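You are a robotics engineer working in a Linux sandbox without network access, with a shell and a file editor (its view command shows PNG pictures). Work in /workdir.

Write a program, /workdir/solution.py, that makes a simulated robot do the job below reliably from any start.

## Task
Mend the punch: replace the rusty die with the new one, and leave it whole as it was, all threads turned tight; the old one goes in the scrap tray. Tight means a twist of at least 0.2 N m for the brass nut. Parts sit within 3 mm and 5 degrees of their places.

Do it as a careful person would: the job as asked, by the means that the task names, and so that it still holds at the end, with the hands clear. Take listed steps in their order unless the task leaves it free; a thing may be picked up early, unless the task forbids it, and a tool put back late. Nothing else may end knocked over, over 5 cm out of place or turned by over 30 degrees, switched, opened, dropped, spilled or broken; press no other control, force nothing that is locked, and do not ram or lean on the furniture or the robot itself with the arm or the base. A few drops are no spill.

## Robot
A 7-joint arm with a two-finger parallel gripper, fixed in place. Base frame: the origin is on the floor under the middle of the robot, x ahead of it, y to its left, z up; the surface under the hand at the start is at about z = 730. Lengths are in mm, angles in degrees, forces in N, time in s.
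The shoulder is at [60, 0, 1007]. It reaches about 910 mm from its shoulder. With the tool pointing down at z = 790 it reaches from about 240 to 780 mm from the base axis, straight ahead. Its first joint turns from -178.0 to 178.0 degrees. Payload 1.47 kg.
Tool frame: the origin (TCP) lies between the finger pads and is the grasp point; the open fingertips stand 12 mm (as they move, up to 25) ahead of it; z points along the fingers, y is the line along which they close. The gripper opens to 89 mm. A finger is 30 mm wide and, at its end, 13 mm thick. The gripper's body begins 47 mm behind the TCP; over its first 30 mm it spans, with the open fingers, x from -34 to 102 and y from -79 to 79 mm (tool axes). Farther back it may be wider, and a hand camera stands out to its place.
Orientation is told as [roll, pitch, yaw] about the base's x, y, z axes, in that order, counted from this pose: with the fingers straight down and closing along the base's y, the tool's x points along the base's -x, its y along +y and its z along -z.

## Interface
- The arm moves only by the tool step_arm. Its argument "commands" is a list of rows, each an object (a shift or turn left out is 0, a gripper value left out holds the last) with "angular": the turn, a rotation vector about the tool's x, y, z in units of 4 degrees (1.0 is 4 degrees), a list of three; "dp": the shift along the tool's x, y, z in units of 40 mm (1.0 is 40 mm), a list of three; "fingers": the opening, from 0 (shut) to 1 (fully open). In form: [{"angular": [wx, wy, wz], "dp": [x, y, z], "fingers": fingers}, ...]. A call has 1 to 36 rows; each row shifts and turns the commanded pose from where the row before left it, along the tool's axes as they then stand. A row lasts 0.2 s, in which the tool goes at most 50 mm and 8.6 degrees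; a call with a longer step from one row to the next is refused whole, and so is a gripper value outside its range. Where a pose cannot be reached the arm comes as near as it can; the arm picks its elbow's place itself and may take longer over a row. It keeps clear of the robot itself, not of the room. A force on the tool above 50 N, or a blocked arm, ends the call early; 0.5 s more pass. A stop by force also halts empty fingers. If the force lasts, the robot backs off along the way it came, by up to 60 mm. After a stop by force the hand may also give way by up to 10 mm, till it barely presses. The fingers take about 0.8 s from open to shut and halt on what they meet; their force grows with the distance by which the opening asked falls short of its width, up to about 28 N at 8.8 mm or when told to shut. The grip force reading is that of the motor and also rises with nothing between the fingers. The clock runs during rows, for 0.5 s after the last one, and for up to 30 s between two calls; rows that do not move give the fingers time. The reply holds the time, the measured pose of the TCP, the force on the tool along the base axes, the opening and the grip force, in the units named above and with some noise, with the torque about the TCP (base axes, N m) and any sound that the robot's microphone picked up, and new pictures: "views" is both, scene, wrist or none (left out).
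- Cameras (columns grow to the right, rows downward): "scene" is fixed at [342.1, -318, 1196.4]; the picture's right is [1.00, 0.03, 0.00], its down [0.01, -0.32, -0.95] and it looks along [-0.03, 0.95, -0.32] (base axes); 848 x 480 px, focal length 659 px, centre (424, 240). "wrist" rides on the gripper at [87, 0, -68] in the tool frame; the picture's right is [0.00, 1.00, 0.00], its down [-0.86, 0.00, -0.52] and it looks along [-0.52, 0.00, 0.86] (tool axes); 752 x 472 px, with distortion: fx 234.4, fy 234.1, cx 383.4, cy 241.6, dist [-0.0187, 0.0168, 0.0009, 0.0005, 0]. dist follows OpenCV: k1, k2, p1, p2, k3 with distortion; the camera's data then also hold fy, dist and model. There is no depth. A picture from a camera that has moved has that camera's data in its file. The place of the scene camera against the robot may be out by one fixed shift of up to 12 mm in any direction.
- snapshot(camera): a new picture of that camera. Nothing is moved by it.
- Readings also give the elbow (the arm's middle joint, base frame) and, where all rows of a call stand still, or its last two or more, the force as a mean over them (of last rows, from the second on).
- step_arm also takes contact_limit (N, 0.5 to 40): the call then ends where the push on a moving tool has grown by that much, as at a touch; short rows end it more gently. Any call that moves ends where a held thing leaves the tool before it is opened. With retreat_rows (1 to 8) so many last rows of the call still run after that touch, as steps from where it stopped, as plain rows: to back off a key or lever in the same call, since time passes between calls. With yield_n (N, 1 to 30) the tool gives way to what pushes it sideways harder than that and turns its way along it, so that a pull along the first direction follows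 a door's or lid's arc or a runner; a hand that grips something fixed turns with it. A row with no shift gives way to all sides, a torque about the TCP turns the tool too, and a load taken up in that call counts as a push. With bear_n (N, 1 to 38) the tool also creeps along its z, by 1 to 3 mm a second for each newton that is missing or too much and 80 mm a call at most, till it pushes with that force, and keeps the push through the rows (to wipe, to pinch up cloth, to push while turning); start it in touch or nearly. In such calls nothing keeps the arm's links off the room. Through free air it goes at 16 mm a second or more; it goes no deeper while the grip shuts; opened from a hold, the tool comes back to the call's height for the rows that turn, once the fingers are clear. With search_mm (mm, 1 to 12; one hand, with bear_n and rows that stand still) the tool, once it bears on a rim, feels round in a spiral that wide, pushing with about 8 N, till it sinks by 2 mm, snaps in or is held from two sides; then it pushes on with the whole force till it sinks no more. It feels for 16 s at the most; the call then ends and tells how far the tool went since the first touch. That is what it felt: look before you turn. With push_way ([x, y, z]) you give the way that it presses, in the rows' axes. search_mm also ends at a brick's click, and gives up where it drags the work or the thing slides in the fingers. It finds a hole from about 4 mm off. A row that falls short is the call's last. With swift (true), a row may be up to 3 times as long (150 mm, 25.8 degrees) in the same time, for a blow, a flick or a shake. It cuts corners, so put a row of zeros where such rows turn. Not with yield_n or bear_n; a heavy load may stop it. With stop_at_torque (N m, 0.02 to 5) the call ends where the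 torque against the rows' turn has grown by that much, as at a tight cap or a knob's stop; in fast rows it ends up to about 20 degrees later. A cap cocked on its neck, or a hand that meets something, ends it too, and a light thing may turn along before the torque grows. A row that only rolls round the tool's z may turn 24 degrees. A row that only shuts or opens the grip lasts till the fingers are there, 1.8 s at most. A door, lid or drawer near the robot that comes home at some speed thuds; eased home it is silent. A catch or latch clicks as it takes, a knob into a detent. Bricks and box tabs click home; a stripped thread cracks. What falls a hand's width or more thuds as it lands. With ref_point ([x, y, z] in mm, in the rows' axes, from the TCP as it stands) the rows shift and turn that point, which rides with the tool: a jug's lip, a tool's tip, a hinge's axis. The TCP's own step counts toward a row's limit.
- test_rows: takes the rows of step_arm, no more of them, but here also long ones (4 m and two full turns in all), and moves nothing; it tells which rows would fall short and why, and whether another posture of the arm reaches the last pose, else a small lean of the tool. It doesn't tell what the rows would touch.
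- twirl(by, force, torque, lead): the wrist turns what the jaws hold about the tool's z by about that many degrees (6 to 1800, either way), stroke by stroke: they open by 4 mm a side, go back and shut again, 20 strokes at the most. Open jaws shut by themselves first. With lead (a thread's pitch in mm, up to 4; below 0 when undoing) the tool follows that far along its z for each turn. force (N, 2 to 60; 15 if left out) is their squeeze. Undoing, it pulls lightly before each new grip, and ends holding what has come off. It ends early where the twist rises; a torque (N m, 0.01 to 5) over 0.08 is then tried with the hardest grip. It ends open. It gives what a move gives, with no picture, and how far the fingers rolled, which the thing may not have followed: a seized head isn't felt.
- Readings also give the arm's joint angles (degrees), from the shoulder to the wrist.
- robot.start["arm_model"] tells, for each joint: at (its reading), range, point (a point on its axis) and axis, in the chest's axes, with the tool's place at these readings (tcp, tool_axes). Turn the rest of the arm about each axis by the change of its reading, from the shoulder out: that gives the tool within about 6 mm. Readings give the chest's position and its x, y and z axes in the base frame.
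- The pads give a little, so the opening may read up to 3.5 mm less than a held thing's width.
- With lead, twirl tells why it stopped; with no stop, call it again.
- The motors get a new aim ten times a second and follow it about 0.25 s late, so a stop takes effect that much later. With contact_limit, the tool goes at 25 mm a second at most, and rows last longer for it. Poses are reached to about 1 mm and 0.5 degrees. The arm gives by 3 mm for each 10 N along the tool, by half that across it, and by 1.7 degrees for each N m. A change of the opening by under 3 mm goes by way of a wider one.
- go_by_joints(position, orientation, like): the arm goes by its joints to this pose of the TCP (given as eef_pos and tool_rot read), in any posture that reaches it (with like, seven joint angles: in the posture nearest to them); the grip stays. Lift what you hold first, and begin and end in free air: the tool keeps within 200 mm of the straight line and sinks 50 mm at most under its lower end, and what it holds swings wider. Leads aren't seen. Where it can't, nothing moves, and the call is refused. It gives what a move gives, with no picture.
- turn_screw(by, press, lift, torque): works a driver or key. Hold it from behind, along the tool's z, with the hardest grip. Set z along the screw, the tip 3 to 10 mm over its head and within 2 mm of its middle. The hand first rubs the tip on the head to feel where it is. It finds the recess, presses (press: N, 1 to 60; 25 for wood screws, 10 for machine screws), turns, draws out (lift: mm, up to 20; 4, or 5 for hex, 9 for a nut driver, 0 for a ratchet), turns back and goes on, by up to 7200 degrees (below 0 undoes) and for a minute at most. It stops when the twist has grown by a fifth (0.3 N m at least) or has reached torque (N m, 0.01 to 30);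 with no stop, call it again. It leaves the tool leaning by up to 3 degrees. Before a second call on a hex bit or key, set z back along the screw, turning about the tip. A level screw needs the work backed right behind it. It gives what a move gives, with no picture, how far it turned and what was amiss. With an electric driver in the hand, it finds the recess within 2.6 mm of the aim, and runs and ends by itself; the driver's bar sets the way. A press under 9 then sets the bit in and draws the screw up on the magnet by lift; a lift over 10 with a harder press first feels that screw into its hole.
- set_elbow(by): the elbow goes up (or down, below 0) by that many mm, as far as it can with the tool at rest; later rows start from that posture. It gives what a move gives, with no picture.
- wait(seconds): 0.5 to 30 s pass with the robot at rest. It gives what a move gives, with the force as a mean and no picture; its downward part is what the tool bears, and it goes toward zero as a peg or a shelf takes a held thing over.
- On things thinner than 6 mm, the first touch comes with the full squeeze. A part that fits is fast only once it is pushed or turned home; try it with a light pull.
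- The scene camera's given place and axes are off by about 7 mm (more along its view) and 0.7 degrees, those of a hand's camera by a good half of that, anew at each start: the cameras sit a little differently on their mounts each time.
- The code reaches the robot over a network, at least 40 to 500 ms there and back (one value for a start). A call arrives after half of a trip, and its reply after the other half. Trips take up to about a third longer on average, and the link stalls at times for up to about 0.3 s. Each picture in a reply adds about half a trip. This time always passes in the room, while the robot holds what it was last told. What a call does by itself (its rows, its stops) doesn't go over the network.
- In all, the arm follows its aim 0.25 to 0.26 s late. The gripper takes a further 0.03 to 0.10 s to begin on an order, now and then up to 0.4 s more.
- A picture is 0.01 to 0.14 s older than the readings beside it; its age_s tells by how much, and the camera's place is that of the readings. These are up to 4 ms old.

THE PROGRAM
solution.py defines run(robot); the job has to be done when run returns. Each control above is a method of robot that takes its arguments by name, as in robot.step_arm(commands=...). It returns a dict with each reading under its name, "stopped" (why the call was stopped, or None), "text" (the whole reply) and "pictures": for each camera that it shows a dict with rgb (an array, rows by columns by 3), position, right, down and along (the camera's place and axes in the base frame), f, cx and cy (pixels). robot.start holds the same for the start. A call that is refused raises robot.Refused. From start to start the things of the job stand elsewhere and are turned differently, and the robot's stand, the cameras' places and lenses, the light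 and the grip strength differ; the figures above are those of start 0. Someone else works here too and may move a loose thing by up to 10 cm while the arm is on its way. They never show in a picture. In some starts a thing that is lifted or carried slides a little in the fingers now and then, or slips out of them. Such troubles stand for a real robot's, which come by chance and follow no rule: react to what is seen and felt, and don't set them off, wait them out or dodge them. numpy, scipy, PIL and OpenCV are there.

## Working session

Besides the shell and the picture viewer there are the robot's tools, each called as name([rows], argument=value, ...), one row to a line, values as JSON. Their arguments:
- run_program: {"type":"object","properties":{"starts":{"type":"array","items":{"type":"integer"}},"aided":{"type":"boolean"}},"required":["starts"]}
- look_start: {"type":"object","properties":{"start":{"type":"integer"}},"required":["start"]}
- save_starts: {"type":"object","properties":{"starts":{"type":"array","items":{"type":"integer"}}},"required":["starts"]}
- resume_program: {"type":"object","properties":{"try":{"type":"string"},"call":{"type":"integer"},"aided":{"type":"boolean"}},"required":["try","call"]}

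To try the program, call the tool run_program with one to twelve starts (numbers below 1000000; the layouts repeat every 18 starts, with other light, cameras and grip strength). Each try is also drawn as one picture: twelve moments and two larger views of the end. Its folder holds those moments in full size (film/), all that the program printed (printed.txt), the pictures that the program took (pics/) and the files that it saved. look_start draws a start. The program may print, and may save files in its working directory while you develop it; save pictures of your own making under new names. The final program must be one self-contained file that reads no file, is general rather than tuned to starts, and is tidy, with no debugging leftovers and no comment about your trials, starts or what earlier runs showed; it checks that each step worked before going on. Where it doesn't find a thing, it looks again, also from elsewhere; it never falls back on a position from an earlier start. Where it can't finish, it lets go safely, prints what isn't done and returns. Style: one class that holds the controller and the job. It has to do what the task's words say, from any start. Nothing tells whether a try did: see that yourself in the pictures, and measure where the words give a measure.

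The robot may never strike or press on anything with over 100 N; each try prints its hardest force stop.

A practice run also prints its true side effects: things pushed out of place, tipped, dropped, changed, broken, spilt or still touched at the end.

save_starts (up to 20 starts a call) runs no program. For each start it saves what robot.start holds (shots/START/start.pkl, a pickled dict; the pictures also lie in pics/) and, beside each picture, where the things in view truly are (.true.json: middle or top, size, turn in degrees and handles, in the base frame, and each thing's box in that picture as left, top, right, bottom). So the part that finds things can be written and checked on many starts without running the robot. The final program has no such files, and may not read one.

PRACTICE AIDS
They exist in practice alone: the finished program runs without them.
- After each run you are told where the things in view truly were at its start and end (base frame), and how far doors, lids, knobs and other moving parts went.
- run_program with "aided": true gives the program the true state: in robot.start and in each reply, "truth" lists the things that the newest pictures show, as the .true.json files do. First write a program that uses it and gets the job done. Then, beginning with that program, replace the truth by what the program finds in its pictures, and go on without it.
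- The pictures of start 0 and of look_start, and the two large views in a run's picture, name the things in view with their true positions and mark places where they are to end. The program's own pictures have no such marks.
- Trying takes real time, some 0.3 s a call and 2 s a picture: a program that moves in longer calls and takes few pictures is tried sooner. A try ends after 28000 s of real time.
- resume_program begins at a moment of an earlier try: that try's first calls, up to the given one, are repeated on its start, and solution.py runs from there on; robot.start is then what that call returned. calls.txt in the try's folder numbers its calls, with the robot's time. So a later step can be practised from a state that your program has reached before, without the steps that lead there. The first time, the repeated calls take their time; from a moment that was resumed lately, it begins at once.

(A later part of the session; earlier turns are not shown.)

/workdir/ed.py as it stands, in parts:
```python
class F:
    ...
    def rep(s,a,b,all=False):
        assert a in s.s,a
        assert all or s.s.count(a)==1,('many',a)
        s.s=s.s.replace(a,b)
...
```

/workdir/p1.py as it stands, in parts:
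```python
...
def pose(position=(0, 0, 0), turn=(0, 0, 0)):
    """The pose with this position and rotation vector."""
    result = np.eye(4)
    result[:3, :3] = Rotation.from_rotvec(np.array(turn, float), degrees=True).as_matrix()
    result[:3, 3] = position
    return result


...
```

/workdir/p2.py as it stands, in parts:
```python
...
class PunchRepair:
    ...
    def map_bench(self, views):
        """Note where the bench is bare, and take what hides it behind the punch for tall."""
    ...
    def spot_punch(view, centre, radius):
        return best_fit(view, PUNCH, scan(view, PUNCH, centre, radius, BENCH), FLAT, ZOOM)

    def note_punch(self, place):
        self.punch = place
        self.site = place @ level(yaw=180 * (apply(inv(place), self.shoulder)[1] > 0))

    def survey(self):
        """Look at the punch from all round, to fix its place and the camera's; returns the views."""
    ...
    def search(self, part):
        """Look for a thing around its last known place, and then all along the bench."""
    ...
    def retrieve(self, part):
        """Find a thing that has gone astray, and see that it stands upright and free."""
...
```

```bash
cd /workdir && sed -n 1,520p p2.py
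```

```text
# ---------------------------------------------------------------------------- the job

BENCH = 730.0  # height of the work surface
MAP_CELL, MAP_CELLS = 4.0, 280  # the map of the bench around the punch
WRIST, REACH = 247.0, 705.0  # from the hand's origin to the wrist, and from there to the shoulder
NUT_OPENING = 35.0  # clears the nut, and the knob beside it
THREAD, STROKE = 1.5, 288.0  # the thread's pitch, and the turn that one grip gives
LEAD = THREAD * STROKE / 360
PITCHES = (-25.0, 68.0)  # how far the hand can tip its camera down and up, close to the bench
SURE = 0.72  # a fit with this score has found its part


class PunchRepair:
    """Drives the arm through the job.

    InterruptedError means that a step has to be tried again, RuntimeError that it cannot be done.
    """

    def __init__(self, robot):
        self.robot, self.state = robot, robot.start
        self.shoulder = np.add(robot.start['chest position'], robot.start['arm_model']['point'][1])
        self.mount = np.eye(4)  # the true wrist camera in the frame of the reported one
        self.light = PLAIN_LIGHT
        self.punch = None
        self.site = None  # the punch's frame, turned so that the robot stands on its -y side
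        self.things = []  # all that has been located, each with its shape and place
        self.rusty = self.die = self.pad = self.head = self.tray = self.nuts = None
        self.wood = np.zeros((MAP_CELLS, MAP_CELLS), bool)  # where bare bench has been seen
        self.clutter = np.zeros((MAP_CELLS, MAP_CELLS))  # how tall the unknown things may be
        self.held = self.hold = None  # the part in the fingers, and its pose in the hand
        self.span = 0.0  # the opening at which the fingers met it

    # ------------------------------------------------------------------------ moving

    @property
    def hand(self):
        result = pose(self.state['eef_pos'])
        result[:3, :3] = Rotation.from_euler('xyz', self.state['tool_rot'], degrees=True).as_matrix()
        return result

    @property
    def opening(self):
        return self.state['gripper_width']

    @property
    def wrist_angle(self):
        return self.state['joint angles'][6]

    @staticmethod
    def row(shift=(0, 0, 0), turn=(0, 0, 0)):
        """One command from a shift and a turn along the hand's axes."""
        return {'dp': (apply(FLIP, shift) / 40).tolist(), 'angular': (apply(FLIP, turn) / 4).tolist()}

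    def roll_rows(self, angle, rate, rise=0.0):
        count = max(1, int(np.ceil(abs(angle) / rate)))
        return [self.row(UP * rise / count, UP * angle / count)] * count

    def send(self, rows, **options):
        """Run the rows and see that a held part is still there. True if nothing stopped them."""
        for first in range(0, len(rows), 36):
            self.state = self.robot.step_arm(commands=rows[first:first + 36], **options)
            if self.held and self.opening < self.span - 4.5:
                part, self.held = self.held, None
                part.place, part.astray = self.hand @ self.hold, True
                raise InterruptedError(f'the {part.name} slipped out of the fingers')
            if self.state['stopped']:
                return False
        return True

    def set_fingers(self, opening):
        self.send([{'fingers': min(opening / 89, 1.0)}] + [{}] * (opening == 0))

    def let_go(self, opening):
        if self.held:
            self.held.place, self.held = self.hand @ self.hold, None
        self.set_fingers(opening)

    def stretch(self, hand):
        """The distance from the shoulder to the wrist of a hand in this pose."""
        return norm(apply(hand, UP * WRIST) - self.shoulder)

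    def within_reach(self, hand):
        """The pose, leant outward as far as the arm needs to reach it."""
        outward = hand[:3, 3] - self.shoulder
        axis = np.cross(outward, UP) / norm(outward[:2])
        for lean in np.arange(0, 45, 0.5):
            leant = pose(turn=axis * lean) @ hand
            leant[:3, 3] = hand[:3, 3]
            if self.stretch(leant) < REACH:
                break
        return leant

    def spin_to(self, goal):
        """The turn about the vertical that leads to the goal, and the wrist's angle after it."""
        bearings = [np.degrees(np.arctan2(*(frame[:3, 3] - self.shoulder)[1::-1]))
                    for frame in (self.hand, goal)]
        wrist = self.wrist_angle + wrap(bearings[1] - bearings[0])
        spin = wrap(yaw_of(goal) - yaw_of(self.hand))
        if abs(spin) > 15 and abs(wrist - spin) > 180:
            spin -= 360 * np.sign(spin)
        return spin, wrist - spin

    @staticmethod
    def route(start, goal, spin, step):
        """Poses at even steps along the straight line from the start to the goal."""
        shift, lean = goal[:3, 3] - start[:3, 3], lean_of(goal) - lean_of(start)
        count = int(np.ceil(max(1, norm(shift) / step, np.hypot(spin, norm(lean)) / 7.5)))
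        return [pose(start[:3, 3] + shift * share, lean_of(start) + lean * share)
                @ level(yaw=yaw_of(start) + spin * share)
                for share in np.arange(1, count + 1) / count]

    def follow(self, poses, longest=45, **options):
        rows, last = [], self.hand
        for goal in poses:
            for step in self.route(last, goal, wrap(yaw_of(goal) - yaw_of(last)), longest):
                change, last = inv(last) @ step, step
                rows.append(self.row(change[:3, 3], rotation_of(change)))
        return self.send(rows, **options)

    def move(self, goal, step=25, **options):
        return self.follow(self.route(self.hand, goal, self.spin_to(goal)[0], step), **options)

    def settle(self, goal):
        """Correct the hand's pose until it is as near to the goal as the arm gets."""
        for _ in range(4):
            error = inv(self.hand) @ goal
            if norm(error[:2, 3]) < 0.6 and abs(error[2, 3]) < 1.5 and norm(rotation_of(error)) < 0.7:
                break
            self.move(goal, contact_limit=8)

    def rise(self, by, force=14):
        """Go straight up, feeling for a catch. True if there was none."""
        return self.move(self.within_reach(lifted(self.hand, by)), 5, contact_limit=force)

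    def lower(self, goal, force, **options):
        """Go down to the goal or to a touch, and tell how far above the goal the hand ended."""
        self.move(goal, 4, contact_limit=force, **options)
        return self.hand[2, 3] - goal[2, 3]

    def travel(self, goal):
        """Go to the goal, or as near above it as is safe, passing just over all known things.

        The way along the bench, and all turning, keep to the robot's side of the punch,
        away from the tall things that stand behind it.
        """
        for _ in range(3):
            start, spin = self.hand, self.spin_to(goal)[0]
            if gap(start, goal) < 60 and abs(spin) < 30:
                poses = self.route(start, goal, spin, 18)
            else:
                out, back = self.in_lane(start), self.in_lane(goal)
                poses = [*self.route(start, out, 0, 18), *self.route(out, back, spin, 18),
                         *self.route(back, goal, 0, 18)]
            poses = [self.within_reach(step) for step in [start, *poses]]
            needed = np.array([self.safe_height(step) for step in poses])
            needed[0] = max(needed[0], start[2, 3])
            way = np.cumsum([0] + [gap(a, b) + 3 for a, b in zip(poses, poses[1:])])
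            heights = (needed - 1.2 * np.maximum(abs(way - way[:, None]) - 12, 0)).max(1)
            end = max(needed[-1], goal[2, 3])
            heights = np.maximum(heights, end - 1.2 * (way[-1] - way))
            poses = [self.within_reach(lifted(step, z - step[2, 3]))
                     for step, z in zip([*poses, poses[-1]], [*heights, end])]
            if self.follow(poses, 24) or norm(self.hand[:3, 3] - poses[-1][:3, 3]) < 4:
                return
            self.rise(25)
        raise RuntimeError('the way of the hand is blocked')

    def swing(self, goal):
        """Travel between poses that may lean far: the hand is upright while it is on its way."""
        for step in (upright(self.hand), upright(goal), goal):
            self.travel(step)

    def in_lane(self, frame, limit=0.0):
        local = inv(self.site) @ frame
        local[1, 3] = min(local[1, 3], limit)
        return self.site @ local

    # ------------------------------------------------------------------------ the bench

    def map_points(self):
        return apply(self.site, grid((0, 0), MAP_CELL, MAP_CELLS, 0))

    def read_map(self, chart, points):
        cells = apply(inv(self.site), points)[..., :2] / MAP_CELL + MAP_CELLS // 2
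        cells = np.clip(cells.round().astype(int), 0, MAP_CELLS - 1)
        return chart[cells[..., 1], cells[..., 0]]

    def map_bench(self, views):
        """Note where the bench is bare, and take what hides it behind the punch for tall."""
        points = self.map_points()
        for view in views:
            eye = eye_of(view)
            bare = sample(view.masks['wood'], project(view, points)) > 0.9
            steep = norm((points - eye)[..., :2], axis=-1) < 2 * (eye[2] - BENCH)
            self.wood |= ndimage.binary_opening(bare & steep & in_sight(view, points), iterations=2)
        behind = apply(inv(self.site), points)[..., 1] > 55
        strange = behind & ~self.wood & (self.height_at(points, 25) == BENCH)
        depth = ndimage.distance_transform_edt(strange)
        self.clutter = BENCH + 8 * MAP_CELL * np.maximum(depth - 2, 0)

    def known(self, skip=None):
        """The things that lie where they are believed to."""
        return [thing for thing in self.things
                if not (thing.astray or thing is self.held or thing is skip)]

    def height_at(self, points, margin, skip=None):
        """The height of the known things at these places, their outlines grown by the margin."""
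        heights = np.full(points.shape[:-1], BENCH)
        for thing in self.known(skip):
            for body in thing.shape.solids:
                corners = apply(thing.place, body.corners)
                covered = inside(shadow(corners), points[..., :2], margin)
                for hole in body.holes:
                    covered &= ~inside(hole, apply(inv(thing.place), points)[..., :2], -margin)
                heights[covered] = np.maximum(heights[covered], corners[:, 2].max())
        return heights

    def load_points(self):
        """Points on the hand and on what it holds, in the hand frame."""
        points = list(hand_hull(round(self.opening)))
        if self.held:
            points.append(apply(self.hold, self.held.shape.hull))
        return np.vstack(points)

    def safe_height(self, hand):
        """The lowest height at which a hand in this pose may pass."""
        points = apply(hand, self.load_points())
        floor = np.maximum(self.height_at(points, 16) + 11, BENCH + 36)
        return hand[2, 3] + (floor - points[:, 2]).max()

    def crowding(self, hand, opening, skip=None):
        """By how many mm a hand in this pose comes too near to the things around it."""
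        total = 0.0
        for points, margin, room in zip(hand_hull(round(opening)), (1.5, 8), (0.5, 2)):
            points = apply(hand, points)
            heights = np.maximum(self.height_at(points, margin, skip),
                                 self.read_map(self.clutter, points))
            total += np.clip(heights + room - points[:, 2], 0, 40).max()
        return total

    def easiest(self, hands, opening, skip=None):
        """Of these hand poses, the one with the most room and the least turning."""
        def cost(hand):
            spin, wrist = self.spin_to(hand)
            return self.crowding(hand, opening, skip) + abs(spin) / 100 + max(abs(wrist) - 150, 0) / 8
        return min(map(self.within_reach, hands), key=cost)

    def free_spot(self, hands, room):
        """Where to put the held part: a pose of the hand, one of these shifted along the bench.

        The part comes to lie on bare bench, if possible near by and with this much room around it.
        """
        bare = self.wood & (self.height_at(self.map_points(), 0) == BENCH)
        clearance = ndimage.distance_transform_edt(bare) * MAP_CELL
        opening, spots = round(self.opening + 14), []
        load = np.vstack([apply(self.hold, self.held.shape.hull), hand_hull(opening)[0]])
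        places = apply(self.site, grid((0, 0), 10, 77, 0)[28:-28].reshape(-1, 3))
        for hand in hands:
            points = load @ hand[:3, :3].T
            margins = self.read_map(clearance, places[:, None] + points).min(1)
            for place, margin in zip(places[margins >= 12], margins[margins >= 12]):
                spot = hand.copy()
                spot[:3, 3] = place - UP * points[:, 2].min()
                distance = norm(place[:2] - self.shoulder[:2])
                leaning = norm(lean_of(hand)) > 20
                if 280 < distance < REACH - 20 and not (leaning and self.strained(spot)):
                    cost = (gap(spot, self.hand) + gap(spot, self.in_lane(spot))
                            + 8 * max(room - margin, 0) + max(distance - 600, 0))
                    spots.append((cost, spot))
        for _, spot in sorted(spots, key=lambda entry: entry[0])[:1500]:
            if self.crowding(lifted(spot, 1), opening) < 0.5:
                return spot
        raise RuntimeError(f'no free place for the {self.held.name}')

    def strained(self, hand):
        """Whether the arm would be too straight or too folded to lean the hand like this."""
        return not 360 < self.stretch(hand) < REACH - 20 or abs(self.spin_to(hand)[1]) > 150

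    # ------------------------------------------------------------------------ looking

    def look(self, past_held=True):
        self.send([{}], views='wrist')
        cover = [(gripper(self.opening), self.hand)]
        if self.held and past_held:
            corners = apply(self.hold, self.held.shape.hull)
            block = solid(box(*np.abs(corners[:, :2]).max(0) + 3), corners[:, 2].min(), 0)
            cover.append(([block], self.hand))
        view = make_view(self.state['pictures']['wrist'], self.light, cover)
        return altered(view, mount=self.mount)

    def first_views(self):
        """The pictures from the start, and then views from all around the robot."""
        pictures = self.robot.start['pictures']
        yield make_view(pictures['wrist'], PLAIN_LIGHT, [(gripper(self.opening), self.hand)])
        yield make_view(pictures['scene'], PLAIN_LIGHT)
        for bearing in (60, 20, 100, -20):
            self.move(lifted(self.hand, max(BENCH + 330 - self.hand[2, 3], 0)))
            self.move(level(*self.shoulder[:2], BENCH + 330, bearing) @ level(380))
            yield self.look()

    @staticmethod
    def spot_punch(view, centre, radius):
        return best_fit(view, PUNCH, scan(view, PUNCH, centre, radius, BENCH), FLAT, ZOOM)

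    def note_punch(self, place):
        self.punch = place
        self.site = place @ level(yaw=180 * (apply(inv(place), self.shoulder)[1] > 0))

    def survey(self):
        """Look at the punch from all round, to fix its place and the camera's; returns the views."""
        self.move(self.within_reach(self.site @ level(0, 0, 230, 90)), 40)
        view = self.look()
        ring = apply(self.site, at_height(filling(box(170, 120), [box(100, 55)], 4), 0))
        self.light = light_on(sample(view.rgb, project(view, ring[in_sight(view, ring)][None]))[0])
        views, pairs = [], []
        for station in ((0, 0, 230, 90), (-70, 0, 165, 0), (90, 0, 165, 0), (0, -30, 145, -90),
                        (70, 0, 165, 180), (-90, 0, 165, 180)):
            self.move(self.within_reach(self.site @ level(*station)), 40)
            views.append(self.look())
            found = self.spot_punch(views[-1], self.punch[:3, 3], 45)
            if found.score > SURE:
                turn = level(yaw=180 * round(wrap(yaw_of(found.place) - yaw_of(self.punch)) / 180))
                if not pairs:
                    self.note_punch(found.place @ turn)
                pairs += [altered(pair, points=apply(turn, pair.points)) for pair in found.pairs]
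            elif len(views) > 1 and not pairs:
                return []
        found = fit(views, PUNCH, self.punch, FLAT, MOUNT, (100, 10, 3, 2, 2), pairs)
        views = [altered(view, mount=found.mount) for view in views]
        found = max((fit(views, PUNCH, found.place @ level(yaw=turn), reaches=(2,))
                     for turn in (0, 180)), key=lambda match: match.score)
        if found.score < SURE:
            return []
        self.note_punch(found.place)
        self.mount = found.mount
        return views

    def find_punch(self):
        for view in self.first_views():
            found = self.spot_punch(view, self.shoulder, 750)
            if found.score > 0.6:
                self.note_punch(found.place)
                views = self.survey()
                if views:
                    return views
        raise RuntimeError('the punch is not to be seen')

    def add(self, name, shape, home=np.eye(4), astray=False):
        """Make a thing known. Its home is its place in the punch; astray, its place is unsure."""
        home = self.punch @ home
        self.things.append(Record(name=name, shape=shape, home=home, place=home, astray=astray,
                                  seated=None))
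        return self.things[-1]

    def detect(self, view, part, centre, radius, floor=BENCH):
        """The best match for the part, standing upright, that is not another known thing."""
        others = [thing.place for thing in self.known(part) if thing.shape is part.shape]
        best = Record(place=None, score=0.0)
        for guess in scan(view, part.shape, centre, radius, floor):
            found = resting_fit(view, part.shape, [guess])
            if found.score <= best.score or any(gap(found.place, other) < 20 for other in others):
                continue
            among_things = self.height_at(found.place[:3, 3][None], 25, part)[0] > BENCH
            if among_things or bench_around(view, part.shape, found.place) > 0.45:
                best = found
        return best

    def detect_fallen(self, views, part, centre):
        """The best match for the part in these views, however it lies."""
        ground, things = grid(centre, 2, 460, BENCH), self.known(part)
        bench = ndimage.binary_fill_holes(ndimage.binary_closing(self.wood, iterations=3))
        wanted = self.read_map(ndimage.binary_dilation(bench, iterations=4), ground)
        charts = [colour_chart(view, part.shape, ground, wanted, things) for view in views]
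        fixed = [(thing.shape.solids, thing.place) for thing in things
                 if norm(thing.place - thing.home) < 3 and thing is not self.tray]
        views = [altered(view, cover=view.cover + fixed) for view in views]
        best = Record(place=None, score=0.0)
        for blob in colour_blobs(charts, centre, 330):
            found = fit_any_way(views, part.shape, likely_poses(charts, part.shape, blob), BENCH)
            twin = any(thing.shape is part.shape and norm(thing.place[:3, 3] - found.place[:3, 3]) < 10
                       for thing in things if found.score)
            if found.score > best.score and not twin:
                best = found
            if best.score > SURE:
                break
        return best

    def look_around(self, part, place):
        """Look for a thing from four sides of a place."""
        centre, views = self.in_lane(place, -20)[:3, 3], []
        for yaw in sorted((90, 0, -90, 180), key=lambda yaw: self.spin_to(self.site @ level(yaw=yaw))[1]):
            self.travel(level(*centre[:2], BENCH + 175, yaw_of(self.site) + yaw))
            views.append(self.look())
        if part is self.tray:
            return max((self.detect(view, part, centre, 330) for view in views),
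                       key=lambda match: match.score)
        return self.detect_fallen(views, part, centre)

    def search(self, part):
        """Look for a thing around its last known place, and then all along the bench."""
        for place in (part.place, *[self.site @ level(x) for x in (-220, 220, 0)]):
            found = self.look_around(part, place)
            if found.score > 0.45 and gap(self.in_lane(found.place), self.hand) > 100:
                found = self.look_around(part, found.place)
            if found.score > 0.6:
                part.place, part.astray = found.place, False
                return
        raise RuntimeError(f'the {part.name} is not to be seen')

    def approach(self, part, hand_for, height):
        """Hover over a thing that has just been seen from there; returns the hand's pose at it."""
        for _ in range(8):
            if part.astray:
                self.retrieve(part)
            self.travel(lifted(hand_for(), height))
            view = self.look()
            found = resting_fit(view, part.shape, [part.place])
            if found.score < SURE:
                found = self.detect(view, part, part.place[:3, 3], 150)
            if found.score < SURE:
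                part.astray = True
                continue
            part.place = found.place
            goal = hand_for()
            if gap(goal, self.hand) < 8 and abs(self.spin_to(goal)[0]) < 15:
                return goal
        raise RuntimeError(f'the {part.name} cannot be located')

    def measure_hold(self):
        """See how the part sits in the fingers now."""
        view, shape = self.look(past_held=False), self.held.shape
        seen = fit([view], shape, self.hand @ self.hold)
        guesses = [np.eye(4)]
        if seen.score < 0.8:
            guesses = [pose((x, 0, z), (0, pitch, 0)) for x in (0, -7, 7) for z in (0, -5)
                       for pitch in (0, -12, 12)]
        slid = max((fit([view], shape, self.hand @ self.hold @ guess, (5, 1, 4, 1, 8, 1))
                    for guess in guesses), key=lambda found: found.score)
        if slid.score > seen.score + 0.05:
            seen = slid
        if seen.score > 0.55:
            self.hold = inv(self.hand) @ seen.place

    # ------------------------------------------------------------------------ handling parts

    def grasp_pose(self, part):
        turns = (0, 180) if part.shape.turn else range(0, 360, 30)
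        place = part.place
        if not part.shape.turn:
            place = place @ level(yaw=yaw_of(self.punch) - yaw_of(place))
        return self.easiest([place @ level(z=part.shape.grip, yaw=turn) for turn in turns],
                            part.shape.width + 14, part)

    def close_on(self, part, width):
        """Shut the fingers and check that they hold something of this width."""
        self.set_fingers(0)
        if not -3.5 < self.opening - width < 2:
            part.astray = True
            raise InterruptedError(f'the fingers missed the {part.name}')
        self.held, self.hold, self.span = part, inv(self.hand) @ part.place, self.opening
        if not part.shape.turn:
            self.hold = self.hold @ level(yaw=-yaw_of(self.hold))

    def pick(self, part):
        self.set_fingers(89)
        goal = self.approach(part, lambda: self.grasp_pose(part), 40)
        self.set_fingers(part.shape.width + 14)
        self.settle(goal @ level(z=part.shape.face - part.shape.grip + 30))
        if self.lower(goal, 5) > 7:
            part.astray = True
            raise InterruptedError(f'the fingers met something above the {part.name}')
        if self.state['stopped']:
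            self.rise(1.5)
        self.close_on(part, part.shape.width)
        self.lift_clear()

    def lift_clear(self):
        """Draw the held part straight up, off the posts or out of the nest."""
        points = apply(self.hand @ self.hold, self.held.shape.hull)
        top = self.hand[2, 3] + max((self.height_at(points, 7) + 6 - points[:, 2]).max(), 12)
        for _ in range(4):
            if self.hand[2, 3] > top - 2 or self.rise(top - self.hand[2, 3]):
                return
        raise RuntimeError(f'the {self.held.name} is stuck')

    def hover(self, place, height):
        """Bring the held part over a place; returns the pose of the hand that puts it there."""
        self.travel(lifted(place @ inv(self.hold), height))
        self.measure_hold()
        return place @ inv(self.hold)

    def set_down(self, goal, floor=BENCH):
        """Lower the held part from above the goal onto a floor at this height, and let go."""
        goal = self.within_reach(goal)
        goal = lifted(goal, floor - apply(goal, self.load_points())[:, 2].min())
        self.move(lifted(goal, self.hand[2, 3] - goal[2, 3]))
        if self.lower(lifted(goal, -5), 3) > 12:
            self.wood &= norm((self.map_points() - goal[:3, 3])[..., :2], axis=-1) > 30
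            self.rise(15)
            raise InterruptedError(f'something is in the way of the {self.held.name}')
        self.let_go(self.opening + 12)
        self.move(self.within_reach(self.hand @ level(z=36)), 5, contact_limit=14)

    def park(self):
        """Stand the held part on a free place of the bench."""
        part = self.held
        turn = wrap(yaw_of(self.hand @ self.hold) - yaw_of(self.site))
        yaw = yaw_of(self.site) + (180 * round(turn / 180) if part.shape.turn else turn)
        spot = self.free_spot([level(yaw=yaw) @ inv(self.hold)], 36) @ self.hold
        self.set_down(self.hover(spot, 20))
        part.place = level(*part.place[:2, 3], BENCH, yaw_of(part.place))

    def tray_pose(self, hold):
        """The pose of the hand that brings a part, held like this, to the floor of the tray."""
        return self.easiest([self.tray.place @ level(z=6, yaw=turn) @ inv(hold)
                             for turn in range(0, 360, 90)], min(self.opening + 30, 89))

    def in_tray(self, part):
        found = self.detect(self.look(), part, self.tray.place[:3, 3], 60, BENCH + 4)
        if found.score > 0.6 and inside(box(45, 35), (inv(self.tray.place) @ found.place)[:2, 3]):
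```

```bash
cd /workdir && sed -n 520,930p p2.py
```

```text
        if found.score > 0.6 and inside(box(45, 35), (inv(self.tray.place) @ found.place)[:2, 3]):
            part.place = found.place
        else:
            part.astray = True
        return not part.astray

    def scrap(self):
        """Lay the held part into the tray and see that it lies there."""
        part = self.held
        self.approach(self.tray, lambda: self.tray_pose(self.hold), 70)
        self.measure_hold()
        self.set_down(self.tray_pose(self.hold), BENCH + 4)
        self.set_fingers(89)
        self.rise(30)
        if not self.in_tray(part):
            raise InterruptedError(f'the {part.name} is not seen in the tray')

    def enter(self, place, entry):
        """Hold the part just above the height at which it meets its guides."""
        part = self.held
        goal = self.hover(place, entry + 8)
        offset = self.hold[:3, 3] + UP * part.shape.grip
        if norm(lean_of(self.hold)) > 6 or abs(offset[0]) > 5 or not -5 < offset[2] < 2:
            self.park()
            raise InterruptedError(f'the {part.name} needs a better grip')
        self.settle(lifted(goal, entry + 2.5))
        return goal

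    def push_home(self, goal, force, slack):
        """Go down the guides, feeling for them where the part catches."""
        short = self.lower(lifted(goal, -2), force) - 2
        for _ in range(2):
            if short < slack:
                return
            self.send([{}] * 3, bear_n=force, search_mm=3)
            short = self.hand[2, 3] - goal[2, 3]
            if short >= slack:
                short = self.lower(lifted(self.hand, -short - 2), force) - 2
        if short >= slack:
            self.lift_clear()
            raise InterruptedError(f'the {self.held.name} does not go in')

    def insert(self, entry):
        """Put the held part in its place in the punch and see that it lies there."""
        part = self.held
        self.push_home(self.enter(part.home, entry), 7, 2)
        self.let_go(self.opening + 12)
        self.rise(40)
        self.set_fingers(89)
        found = resting_fit(self.look(), part.shape, [part.home])
        error = inv(part.home) @ found.place
        part.place = found.place
        if found.score < 0.6 or norm(error[:3, 3]) > 2.6 or norm(rotation_of(error)) > 4:
            part.astray = True
            raise InterruptedError(f'the {part.name} does not lie in its place')

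    def transfer(self, part, deliver, *arguments):
        """Take a part and deliver it, starting over after each mishap."""
        for _ in range(10):
            try:
                if not self.held:
                    self.pick(part)
                return deliver(*arguments)
            except InterruptedError as mishap:
                self.recover(mishap)
        raise RuntimeError(f'the {part.name} could not be put in its place')

    def recover(self, mishap):
        print(f'Trying again: {mishap}.')
        if not self.held:
            self.set_fingers(self.opening + 10)
            self.rise(30)

    # ------------------------------------------------------------------------ fallen parts

    def retrieve(self, part):
        """Find a thing that has gone astray, and see that it stands upright and free."""
        for _ in range(6):
            self.search(part)
            x, y, z = part.place[:3, 3]
            if part.shape.reversible and part.place[2, 2] < 0:
                part.place = part.place @ pose(2 * part.shape.middle, (180, 0, 0))
                x, y, z = part.place[:3, 3]
            if part is self.tray:
                return
            if norm(lean_of(part.place)) < 7 and z < BENCH + 3:
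                part.place = level(x, y, BENCH, yaw_of(part.place))
                if self.crowding(self.grasp_pose(part), part.shape.width + 14, part) < 1:
                    return
            self.turn_up(part)
        raise RuntimeError(f'the {part.name} cannot be stood upright')

    @staticmethod
    def best_pitch(shape, hold):
        """The pitch of the hand that does most to right a part held like this, and its cost.

        What cannot be stood upright at once is stood on its end, to be gripped anew.
        """
        ends = np.cross((0, 1, 0), hold[:3, 2]) if not shape.turn else hold[:3, 0]
        aims = [(hold[:3, 2], 0, 1), (ends, 30, 4), (-ends, 30, 4)]
        aims += [(-hold[:3, 2], 0, 1)] * shape.reversible
        choices = [(200.0, 0.0)]
        for (x, y, z), extra, weight in aims:
            if np.hypot(x, z) > 0.9:
                needed = np.degrees(np.arctan2(-x, z))
                pitch = np.clip(needed, *PITCHES)
                choices.append((extra + weight * abs(needed - pitch), pitch))
        return min(choices)

    def grips(self, part):
        """Ways to take a part however it lies, the best first: the hand's pose and the width."""
        shape, result = part.shape, []
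        height = shape.hull[:, 2].max()
        across = np.cross(UP, part.place[:3, 2]) @ part.place[:3, :3]
        yaws = [90] if shape.turn else np.degrees(np.arctan2(*across[1::-1])) + np.arange(0, 180, 20)
        axes = [(level(yaw=yaw)[:3, 0], shape.middle, shape.width) for yaw in yaws]
        axes.append((UP, UP * height / 2, height))
        shifts = (0, -22, 22) if shape.turn else (0,)
        for (axis, middle, width), side in product(axes, (1, -1)):
            closing = side * part.place[:3, :3] @ axis
            if abs(closing[2]) > 0.72:
                continue
            frame = (level(yaw=np.degrees(np.arctan2(-closing[0], closing[1])))
                     @ pose(turn=(np.degrees(np.arcsin(closing[2])), 0, 0)))
            for pitch in np.linspace(*PITCHES, 12):
                hand = frame @ pose(turn=(0, pitch, 0))
                cost, final = self.best_pitch(shape, inv(hand) @ part.place)
                cost += abs(pitch) / 6 + abs(final) / 10 + 20 * abs(closing[2])
                for shift, x, depth in product(shifts, (0, -4, 4, -8, 8), (12, 16, 19, 21, 23, 25)):
                    hand[:3, 3] = apply(part.place, middle + (shift, 0, 0)) + hand[:3, :3] @ (x, 0, depth)
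                    result.append((cost + abs(shift) + 1.5 * abs(x) + (depth - 12) ** 2 / 6,
                                   hand.copy(), width))
        return [grip[1:] for grip in sorted(result, key=lambda grip: grip[0])]

    def best_grip(self, part):
        """The best grip for which there is room, or else the least crowded one."""
        crowded = []
        for hand, width in self.grips(part):
            if apply(hand, hand_hull(round(width + 12))[0])[:, 2].min() < BENCH + 0.5:
                continue
            if apply(inv(hand) @ part.place, part.shape.hull)[:, 2].max() > 43:
                continue
            if self.stretch(hand) > REACH or norm(lean_of(hand)) > 30 and self.strained(hand):
                continue
            crowding = sum(self.crowding(hand @ level(z=back), width + 12, part) for back in (0, 25))
            if crowding == 0:
                return hand, width
            crowded.append((crowding, hand, width))
        if not crowded:
            raise RuntimeError(f'the {part.name} lies out of reach')
        return min(crowded, key=lambda grip: grip[0])[1:]

    def turn_up(self, part):
        """Take a part as it lies, and put it on a free place, turned toward upright."""
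        hand, width = self.best_grip(part)
        self.set_fingers(width + 12)
        self.swing(hand @ level(z=50))
        self.move(hand @ level(z=50), 8, contact_limit=8)
        self.settle(hand @ level(z=50))
        self.move(hand, 4, contact_limit=5)
        self.close_on(part, width)
        self.lift_clear()
        pitch = self.best_pitch(part.shape, self.hold)[1]
        spot = self.free_spot([level(yaw=yaw) @ pose(turn=(0, pitch, 0))
                               for yaw in yaw_of(self.site) + np.arange(0, 360, 30)], 60)
        self.swing(lifted(spot, 20))
        self.set_down(spot)
        self.travel(upright(self.hand))
        self.set_fingers(89)

    # ------------------------------------------------------------------------ the nuts

    def centre_on(self, nut, rise=0.0):
        """The level hand pose at a nut on its post, turned as the hand is now."""
        return level(*nut.home[:2, 3], nut.home[2, 3] + NUT.grip + rise, yaw_of(self.hand))

    def wind(self, wrist):
        """Roll the hand until the wrist joint is near this angle."""
        self.send(self.roll_rows(self.wrist_angle - wrist, 23))

    def regrip(self, nut, wrist, rise=0.0):
        self.let_go(NUT_OPENING)
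        self.wind(wrist)
        self.move(self.centre_on(nut, rise))
        self.set_fingers(0)
        if self.opening < NUT.width - 4:
            nut.astray = True
            raise InterruptedError('the nut is no longer on its post')

    def braced_stroke(self, nut, press):
        """Undo a nut that slips in the fingers.

        With the hand tilted and one fingertip pressed on the head beside the nut, that finger
        bears on the knurl harder than the gripper alone can squeeze.
        """
        side = np.sign((inv(self.punch) @ nut.home)[0, 3])
        pivot = {'ref_point': [0, 0, 18]}

        def axes():
            along = -side * level(yaw=yaw_of(self.hand))[:3, 0]
            return np.array([along, np.cross(UP, along), UP])

        def step(shift, turn):
            to_hand = self.hand[:3, :3].T @ axes().T
            return self.row(to_hand @ shift, to_hand @ turn)

        start = level(*self.centre_on(nut, 2)[:3, 3], yaw_of(self.punch) - 95)
        self.move(start)
        self.settle(start)
        self.send([step((0, 0, 0), (-3, 4, 0)), {'fingers': 0}, {}], **pivot)
        for count in range(20):
            force = axes() @ self.state['force']
            offset = axes() @ (apply(self.hand, -18 * UP) - nut.home[:3, 3])
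            along = 0.3 * (force[0] - 0.7 * press) if 4 <= count <= 6 else 0.9 * (3 - offset[0])
            shift = along, 0.15 * force[1], np.clip(0.35 * (force[2] - press), -5, 5)
            if not self.send([step(shift, (0, 0, 5 * (count >= 6)))], **pivot):
                break
        self.relax()
        self.set_fingers(NUT_OPENING)
        self.relax()
        self.move(self.centre_on(nut, 2))

    def relax(self):
        """Give way until nothing pushes on the hand."""
        for _ in range(5):
            if norm(self.state['force']) < 3:
                break
            self.send([self.row(self.hand[:3, :3].T @ self.state['force'] / 3)])

    def loosen(self, nut):
        for press in (0, 20, 24, 28, 28):
            if press:
                self.braced_stroke(nut, press)
            else:
                self.regrip(nut, 110)
                self.send(self.roll_rows(75, 5))
            self.regrip(nut, max(self.wrist_angle, -60))
            if self.send(self.roll_rows(42, 6), stop_at_torque=0.14):
                return
            self.set_fingers(NUT_OPENING)
        raise RuntimeError('a nut is too tight for the fingers')

    def feel_top(self, nut):
        """The hand's height when its fingertips rest on a nut, on both sides of the post."""
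        self.let_go(NUT_OPENING)
        self.move(self.centre_on(nut, 28))
        self.set_fingers(12)
        self.lower(self.centre_on(nut, 6), 2)
        self.send([{}] * 6, bear_n=4)
        height = self.hand[2, 3]
        self.move(lifted(self.hand, 7))
        self.set_fingers(NUT_OPENING)
        return height

    def go_to_nut(self, nut):
        self.set_fingers(NUT_OPENING)
        self.travel(self.centre_on(nut, 28))

    def straddle(self, nut, rise=0.0):
        """Bring the open fingers down on both sides of a nut."""
        self.settle(self.centre_on(nut, rise + 17))
        if self.lower(self.centre_on(nut, rise), 5) > 4:
            self.rise(8)
            self.settle(self.centre_on(nut, rise + 17))
            if self.lower(self.centre_on(nut, rise), 5) > 4:
                raise RuntimeError('the fingers do not pass over a nut')

    def unscrew(self, nut, rise=0.0):
        """Turn a loose nut, which stands that much above its seat, off its post and hold it."""
        for _ in range(14):
            self.regrip(nut, 145, min(rise, 8.5))
            self.send(self.roll_rows(STROKE, 23, LEAD))
            rise += LEAD
            if rise > 7 and self.rise(8, 5):
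                nut.place = self.hand @ level(z=-NUT.grip)
                self.close_on(nut, NUT.width)
                return self.lift_clear()
        raise RuntimeError('a nut does not come off')

    def take_off(self, nut):
        """Note how high a nut stands, unscrew it and leave it on the bench."""
        self.go_to_nut(nut)
        nut.seated = self.feel_top(nut)
        self.straddle(nut)
        self.loosen(nut)
        try:
            self.unscrew(nut)
        except InterruptedError as mishap:
            self.recover(mishap)
        self.transfer(nut, self.park)

    def screw_on(self):
        """Start the held nut on its post and turn it down to just above its seat.

        A nut that went further on its own would lever the head up at the other post.
        """
        nut = self.held
        self.travel(self.centre_on(nut, 25))
        self.wind(-145)
        place = level(*nut.home[:3, 3], yaw_of(self.hand @ self.hold))
        self.push_home(lifted(self.enter(place, 14), 9), 4, 2.5)
        for tolerance in (0.45, 0.45, 0.45, 0.45, 0.8, 1.2):
            rise = self.feel_top(nut) - nut.seated
            if rise < -3:
                nut.astray = True
                raise InterruptedError('a nut has not stayed on its post')
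            if rise < tolerance:
                nut.place = nut.home
                return
            self.straddle(nut, rise)
            depth = 0.92 * (rise - 0.2)
            strokes = int(np.ceil(depth / LEAD))
            for count in range(strokes):
                self.regrip(nut, -145, rise - depth * count / strokes)
                self.send(self.roll_rows(-360 * depth / THREAD / strokes, 23, -depth / strokes - 0.5))
        self.unscrew(nut, rise)
        raise InterruptedError('a nut does not run down its thread')

    def tighten(self, nut):
        """Do a nut up until it bears more than the torque asked, and on as far as the grip holds."""
        self.go_to_nut(nut)
        self.straddle(nut)
        for torque in (0.28, 0.28, 0.28, 0.25, 0.23):
            self.regrip(nut, -90)
            self.send(self.roll_rows(-108, 3), stop_at_torque=torque)
            if 'torque' in (self.state['stopped'] or ''):
                self.send(self.roll_rows(-36, 3))
                self.set_fingers(NUT_OPENING)
                self.rise(28)
                return
        raise RuntimeError('a nut does not get tight')

    def tighten_nuts(self):
        for nut in self.nuts * 2:
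            self.tighten(nut)

    # ------------------------------------------------------------------------ the whole job

    def prepare(self):
        views = self.find_punch()
        self.add('punch', BASE)
        self.add('chute', CHUTE)
        self.rusty = self.add('rusty die', RUSTY_DIE, level(z=22))
        self.pad = self.add('pad', PAD, level(z=40))
        self.head = self.add('head', HEAD, level(z=43))
        self.nuts = [self.add('nut', NUT, level(x, 0, 66)) for x in POSTS]
        self.die = self.add('new die', NEW_DIE, level(z=22), astray=True)
        self.tray = self.add('scrap tray', TRAY, astray=True)
        for part, view in product((self.die, self.tray), views):
            if part.astray:
                found = self.detect(view, part, self.punch[:3, 3], 420)
                if found.score > 0.82:
                    part.place, part.astray = found.place, False
        self.map_bench(views)
        for part in (self.die, self.tray):
            if part.astray:
                self.search(part)
                self.map_bench(views)

    def inspect(self):
        """See that the old die is still in the tray and the punch whole, and take the hand away."""
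        self.set_fingers(89)
        self.approach(self.tray, lambda: self.tray_pose(level(z=-RUSTY_DIE.grip)), 70)
        if not self.in_tray(self.rusty):
            self.transfer(self.rusty, self.scrap)
        for yaw in (90, 0, 180):
            self.travel(self.site @ level(0, 0, 165, yaw))
            if fit([self.look()], PUNCH, self.punch).score > SURE:
                return
        raise RuntimeError('the punch does not look as it did')

    def steps(self):
        return [('finding the parts', self.prepare),
                ('taking off the first nut', lambda: self.take_off(self.nuts[0])),
                ('taking off the second nut', lambda: self.take_off(self.nuts[1])),
                ('taking off the head', lambda: self.transfer(self.head, self.park)),
                ('taking off the pad', lambda: self.transfer(self.pad, self.park)),
                ('scrapping the rusty die', lambda: self.transfer(self.rusty, self.scrap)),
                ('fitting the new die', lambda: self.transfer(self.die, self.insert, 9)),
                ('fitting the pad', lambda: self.transfer(self.pad, self.insert, 40)),
                ('fitting the head', lambda: self.transfer(self.head, self.insert, 26)),
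                ('fitting the first nut', lambda: self.transfer(self.nuts[0], self.screw_on)),
                ('fitting the second nut', lambda: self.transfer(self.nuts[1], self.screw_on)),
                ('tightening the nuts', self.tighten_nuts),
                ('the last check', self.inspect)]

    def withdraw(self):
        """Put down what is held, and lift the open hand clear."""
        with suppress(InterruptedError, RuntimeError, self.robot.Refused):
            if self.held:
                self.park()
        with suppress(InterruptedError, self.robot.Refused):
            if self.held:
                self.lower(lifted(self.hand, -150), 3)
            self.let_go(self.opening + 9)
            self.rise(60)

    def run(self):
        steps = self.steps()
        for number, (_, step) in enumerate(steps):
            try:
                step()
            except (InterruptedError, RuntimeError, self.robot.Refused) as problem:
                self.withdraw()
                print(f'Stopped: {problem}. Not done: {", ".join(name for name, _ in steps[number:])}.')
                return
        print('The punch has its new die, and the rusty one is in the scrap tray.')


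def run(robot):
    PunchRepair(robot).run()
```

```bash
cd /workdir && sed -n 325,362p p1.py; cat dev.py mk.py sm.py lg.py ed.py
```

```text
def make_view(picture, light, cover=()):
    """A picture with its camera. The cover lists solids that may block the view, with their pose."""
    camera = pose(picture['position'])
    camera[:3, :3] = np.array([picture['right'], picture['down'], picture['along']]).T
    rgb = np.asarray(picture['rgb'], np.float32)
    return Record(rgb=rgb, masks=colour_masks(rgb, light), camera=camera, mount=np.eye(4),
                  cover=list(cover), dist=picture.get('dist', np.zeros(5)),
                  focal=np.array([picture['f'], picture.get('fy', picture['f'])]),
                  centre=np.array([picture['cx'], picture['cy']]))


def altered(view, **changes):
    return Record(**{**vars(view), **changes})


def eye_of(view):
    return (view.camera @ view.mount)[:3, 3]


def project(view, points, mount=None):
    local = apply(inv(view.camera @ (view.mount if mount is None else mount)), points)
    depth = np.maximum(local[..., 2], 1.0)
    x, y = np.clip(local[..., 0] / depth, -3, 3), np.clip(local[..., 1] / depth, -3, 3)
    k1, k2, p1, p2, k3 = view.dist
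    square = x * x + y * y
    radial = 1 + square * (k1 + square * (k2 + square * k3))
    bent = np.stack([x * radial + 2 * p1 * x * y + p2 * (square + 2 * x * x),
                     y * radial + p1 * (square + 2 * y * y) + 2 * p2 * x * y], -1)
    return np.where(local[..., 2:] > 1, bent * view.focal + view.centre, -100.0)


def sample(image, pixels):
    """The image at a two-dimensional array of pixel positions."""
    return cv2.remap(np.asarray(image, np.float32), pixels.astype(np.float32), None,
                     cv2.INTER_LINEAR)



# ======== development logging (not part of the final program) ========
import pickle, sys, traceback, time
LOG=open('log.txt','w'); SHOTS=[]; CALLS=[0]; SNAP={}
def _ps(T): return 'None' if T is None else '(%.1f,%.1f,%.1f|%.1f,t%.1f)'%(*T[:3,3],yaw_of(T),norm(lean_of(T)))
def _rel(job,T): return _ps(T if job.punch is None or T is None else inv(job.punch)@T)
def log(*a): print(*a,file=LOG,flush=True)
def _stack(): return '.'.join([f.name for f in traceback.extract_stack() if hasattr(PunchRepair,f.name) and f.name not in('run','send','follow','transfer','move','steps')][-3:])
class Spy:
    def __init__(s,r): s.r=r; s.start=r.start; s.Refused=r.Refused; s.job=None
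    def step_arm(s,**k):
        o=s.r.step_arm(**k); CALLS[0]+=1; j=s.job; j.state=o
        log('#%d'%CALLS[0],o['clock'],_stack(),'n%d'%len(k['commands']),_rel(j,j.hand),'F',*o.get('mean force',o['force']),'Tz',o['torque'][2],'w',o['gripper_width'],'q7',round(o['joint angles'][6]),('STOP '+o['stopped'].split('; the comm')[0][:110].replace('stopped in ','').replace('the force on the tool changed by as much as was asked','touch')) if o['stopped'] else '',*[x[:200] for x in o['text'].split('\n') if x.startswith(('sound','heard','search','felt','it ')) or 'microphone' in x])
        if 'wrist' in (o.get('pictures') or {}):
            p=dict(o['pictures']['wrist']); SHOTS.append({'tag':'%d %s'%(CALLS[0],_stack()),'cam':'wrist','pic':p,'truth':o.get('truth'),'eef_pos':o['eef_pos'],'tool_rot':o['tool_rot'],'w':o['gripper_width'],'mount':j.mount,'punch':j.punch,'light':j.light,'hold':j.hold if j.held else None})
            log('  PIC',len(SHOTS)-1,*[t['name'].replace('punch ','').replace('stripper ','').replace('brass ','')+_rel(j,level(*t['centre'][:2],t.get('foot_top_z',t['centre'][2:])[0],t['yaw'])).replace('t0.0','t%s'%t.get('tilt')) for t in o.get('truth') or [] if 'centre' in t and t['name'] not in('leaflet',) and norm(np.array(t['centre'][:2])-o['eef_pos'][:2])<(100 if 'around' in _stack() else 30)])
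        return o
    def __getattr__(s,n): return getattr(s.r,n)
def _wrap(name,fmt):
    f=getattr(PunchRepair,name)
    def g(self,*a,**k):
        o=f(self,*a,**k); log('  >',name,fmt(self,a,o)); return o
    setattr(PunchRepair,name,g)
_wrap('survey',lambda j,a,o:(len(o),j.light,_ps(j.punch),np.round([*j.mount[:3,3],*rotation_of(j.mount)],2).tolist()))
_wrap('detect',lambda j,a,o:(a[1].name,a[4:],_rel(j,o.place),round(float(o.score),2)))
_wrap('measure_hold',lambda j,a,o:(_ps(j.hold),_rel(j,j.hand@j.hold)))
_wrap('approach',lambda j,a,o:(a[0].name,_rel(j,a[0].place)))
_wrap('look_around',lambda j,a,o:(a[0].name,_rel(j,o.place),round(float(o.score),2)))
_wrap('best_grip',lambda j,a,o:(a[0].name,_rel(j,o[0]),o[1],'hold',_ps(inv(o[0])@a[0].place),np.round(j.best_pitch(a[0].shape,inv(o[0])@a[0].place),1).tolist(),'crowd %.1f'%j.crowding(o[0],o[1]+12,a[0])))
_wrap('free_spot',lambda j,a,o:_rel(j,o))
_wrap('feel_top',lambda j,a,o:round(o-730,2))
_wrap('recover',lambda j,a,o:str(a[0]))
for _n in ('resting_fit','fit'):
    def _mk(f,n):
        def g(*a,**k):
            o=f(*a,**k); c=sys._getframe(1).f_code.co_name
            if c in ('approach','insert','measure_hold','survey','inspect','check'): log('  >',n,c,_rel(JOB[0],o.place),round(float(o.score),2))
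            return o
        return g
    globals()[_n]=_mk(globals()[_n],_n)
JOB=[None]
STATES={}; RESUME=None
#RESUME
_SH=dict(BASE=BASE,CHUTE=CHUTE,NUT=NUT,HEAD=HEAD,PAD=PAD,NEW_DIE=NEW_DIE,RUSTY_DIE=RUSTY_DIE,TRAY=TRAY)
def _save(j,k):
    for t in j.things: t.key=[n for n,v in _SH.items() if v is t.shape][0]
    STATES[k]=(CALLS[0],pickle.dumps({a:b for a,b in vars(j).items() if a not in('robot','state')})); log('== step',k,'at call',CALLS[0])
def run(robot):
    s=Spy(robot); first=0
    if RESUME:
        import base64,zlib
        first,CALLS[0],blob=pickle.loads(zlib.decompress(base64.b64decode(RESUME)))
        j=PunchRepair.__new__(PunchRepair); j.__dict__.update(pickle.loads(blob)); j.robot=s; j.state=robot.start
        for t in j.things: t.shape=_SH[t.key]
        for t in j.nuts: t.__dict__.setdefault('seated',730+81+24.8)
    else: j=PunchRepair(s)
    s.job=JOB[0]=j; st=j.steps()
    PunchRepair.steps=lambda self:[(n,(lambda k=k,f=f:(_save(j,k),f()))) for k,(n,f) in enumerate(st) if k>=first]
    try: j.run()
    except Exception: traceback.print_exc(file=sys.stdout)
    finally:
        for x in SHOTS: x['pic']['rgb']=cv2.imencode('.png',x['pic']['rgb'])[1]
        pickle.dump(SHOTS,open('shots.pkl','wb')); pickle.dump(STATES,open('states.pkl','wb'))
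        if j.things: cv2.imwrite('map.png',np.dstack([j.wood*255,np.clip(j.clutter-730,0,255),np.clip((j.height_at(j.map_points(),0)-730)*2.8,0,255)]).astype(np.uint8)[::-1])
import sys,pickle,base64,zlib,ast
d=open('dev.py').read()
if len(sys.argv)>2:
    k=int(sys.argv[2]); c,b=pickle.load(open(f'runs/{sys.argv[1]}/states.pkl','rb'))[k]; print('resume at call',c)
    d=d.replace('#RESUME','RESUME=%r'%base64.b64encode(zlib.compress(pickle.dumps((k,c,b)))))
s=open('p1.py').read()+open('p2.py').read()+('' if sys.argv[1:]==['final'] else d); ast.parse(s); open('solution.py','w').write(s)
import sys,glob,re
for r in sorted(glob.glob(f'runs/{sys.argv[1]}*')):
    L=open(r+'/log.txt').read().split('\n')
    t=' '.join('S' if 'STOP' in l else '-' for l in L if re.search(r'tighten n36',l))
    tops=[float(l.split()[2]) for l in L if re.search(r'> feel_top \d',l)]
    holds=[re.sub(r'\.0','',l.split("'")[1]) for l in L if "measure_hold ('" in l]
    odd=[h for h in holds if abs(float(h[1:].split(',')[0]))>2.5 or float(h.split('t')[1][:-1])>3]
    fm=max((sum(float(x)**2 for x in m.groups())**.5,l[:60]) for l in L for m in [re.search(r' F (\S+) (\S+) (\S+) Tz',l)] if m and 'braced' not in l)
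    low=[l.strip()[2:60] for l in L if re.search(r'> (resting_)?fit (approach|insert|inspect|survey)',l) and float(l.split()[-1])<0.8]
    print(r[5:],'|',t,'|',tops[:2],len(tops),'| braced',sum('braced_stroke n3' in l for l in L),'| Fmax %.0f %s'%(fm[0],fm[1].split()[2]),'|',odd,low)
    n=0
    for l in L:
        if l.startswith('#'): n=l.split()[0]
        if '> recover' in l or 'passed its limit' in l or 'blocked' in l or 'microphone' in l or 'sound' in l or ('STOP' in l and not re.search('touch|torque grew',l)): print('    ',n,l[:220])
import sys,re
run=sys.argv[1]; a,b=int(sys.argv[2]),int(sys.argv[3]); pat=sys.argv[4] if len(sys.argv)>4 else '.'; W=int(sys.argv[5]) if len(sys.argv)>5 else 170
n=0
for l in open(f'runs/{run}/log.txt'):
    m=re.match(r'#(\d+)',l)
    if m: n=int(m.group(1))
    if a<=n<=b and re.search(pat,l): print(re.sub(r'\.0(?=[ ,|)])','',l.rstrip()).replace(',t0)',')')[:W])
class F:
    def __init__(s,n): s.n=n; s.s=open(n).read()
    def rep(s,a,b,all=False):
        assert a in s.s,a
        assert all or s.s.count(a)==1,('many',a)
        s.s=s.s.replace(a,b)
    def between(s,a,b,new):
        i=s.s.index(a); j=s.s.index(b,i) if b else len(s.s); s.s=s.s[:i]+new+s.s[j:]
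    def __enter__(s): return s
    def __exit__(s,t,*a):
        if t is None: open(s.n,'w').write(s.s)
```

```bash
cd /workdir && cat > /tmp/e.py <<'EOF'
from ed import F
with F('p2.py') as f:
    f.rep("self.spot_punch(views[-1], self.punch[:3, 3], 45)","self.spot_punch(views[-1], self.punch[:3, 3], 45 if pairs else 110)")
    f.rep("""            if found.score > 0.6:
                self.note_punch(found.place)
                views = self.survey()""","""            if found.score > 0.45:
                self.note_punch(found.place)
                views = self.survey()""")
    f.rep("""            self.search(part)
            x, y, z = part.place[:3, 3]
            if part.shape.reversible and part.place[2, 2] < 0:
                part.place = part.place @ pose(2 * part.shape.middle, (180, 0, 0))
                x, y, z = part.place[:3, 3]
            if part is self.tray:
                return
""","""            self.search(part)
            if part is self.tray:
                return
            if part.shape.reversible and part.place[2, 2] < 0:
                part.place = part.place @ pose(2 * part.shape.middle, (180, 0, 0))
            x, y, z = part.place[:3, 3]
""")
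    f.rep("""        for part in (self.die, self.tray):
            if part.astray:
                self.search(part)
                self.map_bench(views)""","""        for part in (self.tray, self.die):
            if part.astray:
                self.retrieve(part)
                self.map_bench(views)""")
EOF
PYTHONPATH=. python /tmp/e.py && python mk.py && echo ok
```

```text
ok
```

run_program(starts=[111,103], aided=true)

```text
start 111: the program ran to its end; ended at 1088 s after 613 calls; force stops 0; side effects: none; picture: runs/035_start111/film.png
truly, at the start (base frame, mm): die middle [529.0, 530.0, 739.0], turned -103.0 degrees; stripper pad middle [339.0, 537.0, 777.0], turned -45.0 degrees; punch head middle [339.0, 537.0, 795.0], turned -45.0 degrees; brass nut middle [304.0, 573.0, 803.0], turned -45.0 degrees; brass nut middle [375.0, 502.0, 803.0], turned -45.0 degrees; rusty die middle [339.0, 537.0, 761.0], turned -45.0 degrees; scrap tray top [240.0, 792.0, 734.0], turned -45.0 degrees
truly, at the end (base frame, mm): die middle [339.0, 537.0, 761.0], turned -45.0 degrees; stripper pad middle [340.0, 537.0, 777.0], turned -45.0 degrees; punch head middle [339.0, 537.0, 795.0], turned -45.0 degrees; brass nut middle [304.0, 573.0, 803.0], turned 58.0 degrees; brass nut middle [375.0, 502.0, 803.0], turned -38.0 degrees; rusty die middle [245.0, 809.0, 743.0], turned 43.0 degrees; scrap tray top [240.0, 792.0, 734.0], turned -45.0 degrees; scrap tray middle [240.0, 792.0, 745.0], turned -45.0 degrees; leaflet middle [496.0, 851.0, 863.0], turned -58.0 degrees
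Trying again: the pad slipped out of the fingers.
The punch has its new die, and the rusty one is in the scrap tray.

start 103: the program ran to its end; ended at 1064 s after 610 calls; force stops 0; side effects: none; picture: runs/035_start103/film.png
truly, at the start (base frame, mm): die middle [350.0, 172.0, 739.0], turned 73.0 degrees; stripper pad middle [269.0, 396.0, 777.0], turned -45.0 degrees; punch head middle [269.0, 396.0, 795.0], turned -45.0 degrees; brass nut middle [233.0, 431.0, 803.0], turned -45.0 degrees; brass nut middle [304.0, 361.0, 803.0], turned -45.0 degrees; rusty die middle [269.0, 396.0, 761.0], turned -45.0 degrees; scrap tray top [170.0, 651.0, 734.0], turned -45.0 degrees
truly, at the end (base frame, mm): die middle [269.0, 396.0, 761.0], turned -45.0 degrees; stripper pad middle [268.0, 395.0, 777.0], turned -45.0 degrees; punch head middle [269.0, 396.0, 795.0], turned -45.0 degrees; brass nut middle [233.0, 431.0, 803.0], turned 80.0 degrees; brass nut middle [304.0, 361.0, 803.0], turned -83.0 degrees; rusty die middle [170.0, 650.0, 743.0], turned 45.0 degrees; scrap tray top [170.0, 651.0, 734.0], turned -45.0 degrees; scrap tray middle [170.0, 651.0, 745.0], turned -45.0 degrees; leaflet middle [448.0, 719.0, 863.0], turned -52.0 degrees
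The punch has its new die, and the rusty one is in the scrap tray.
```

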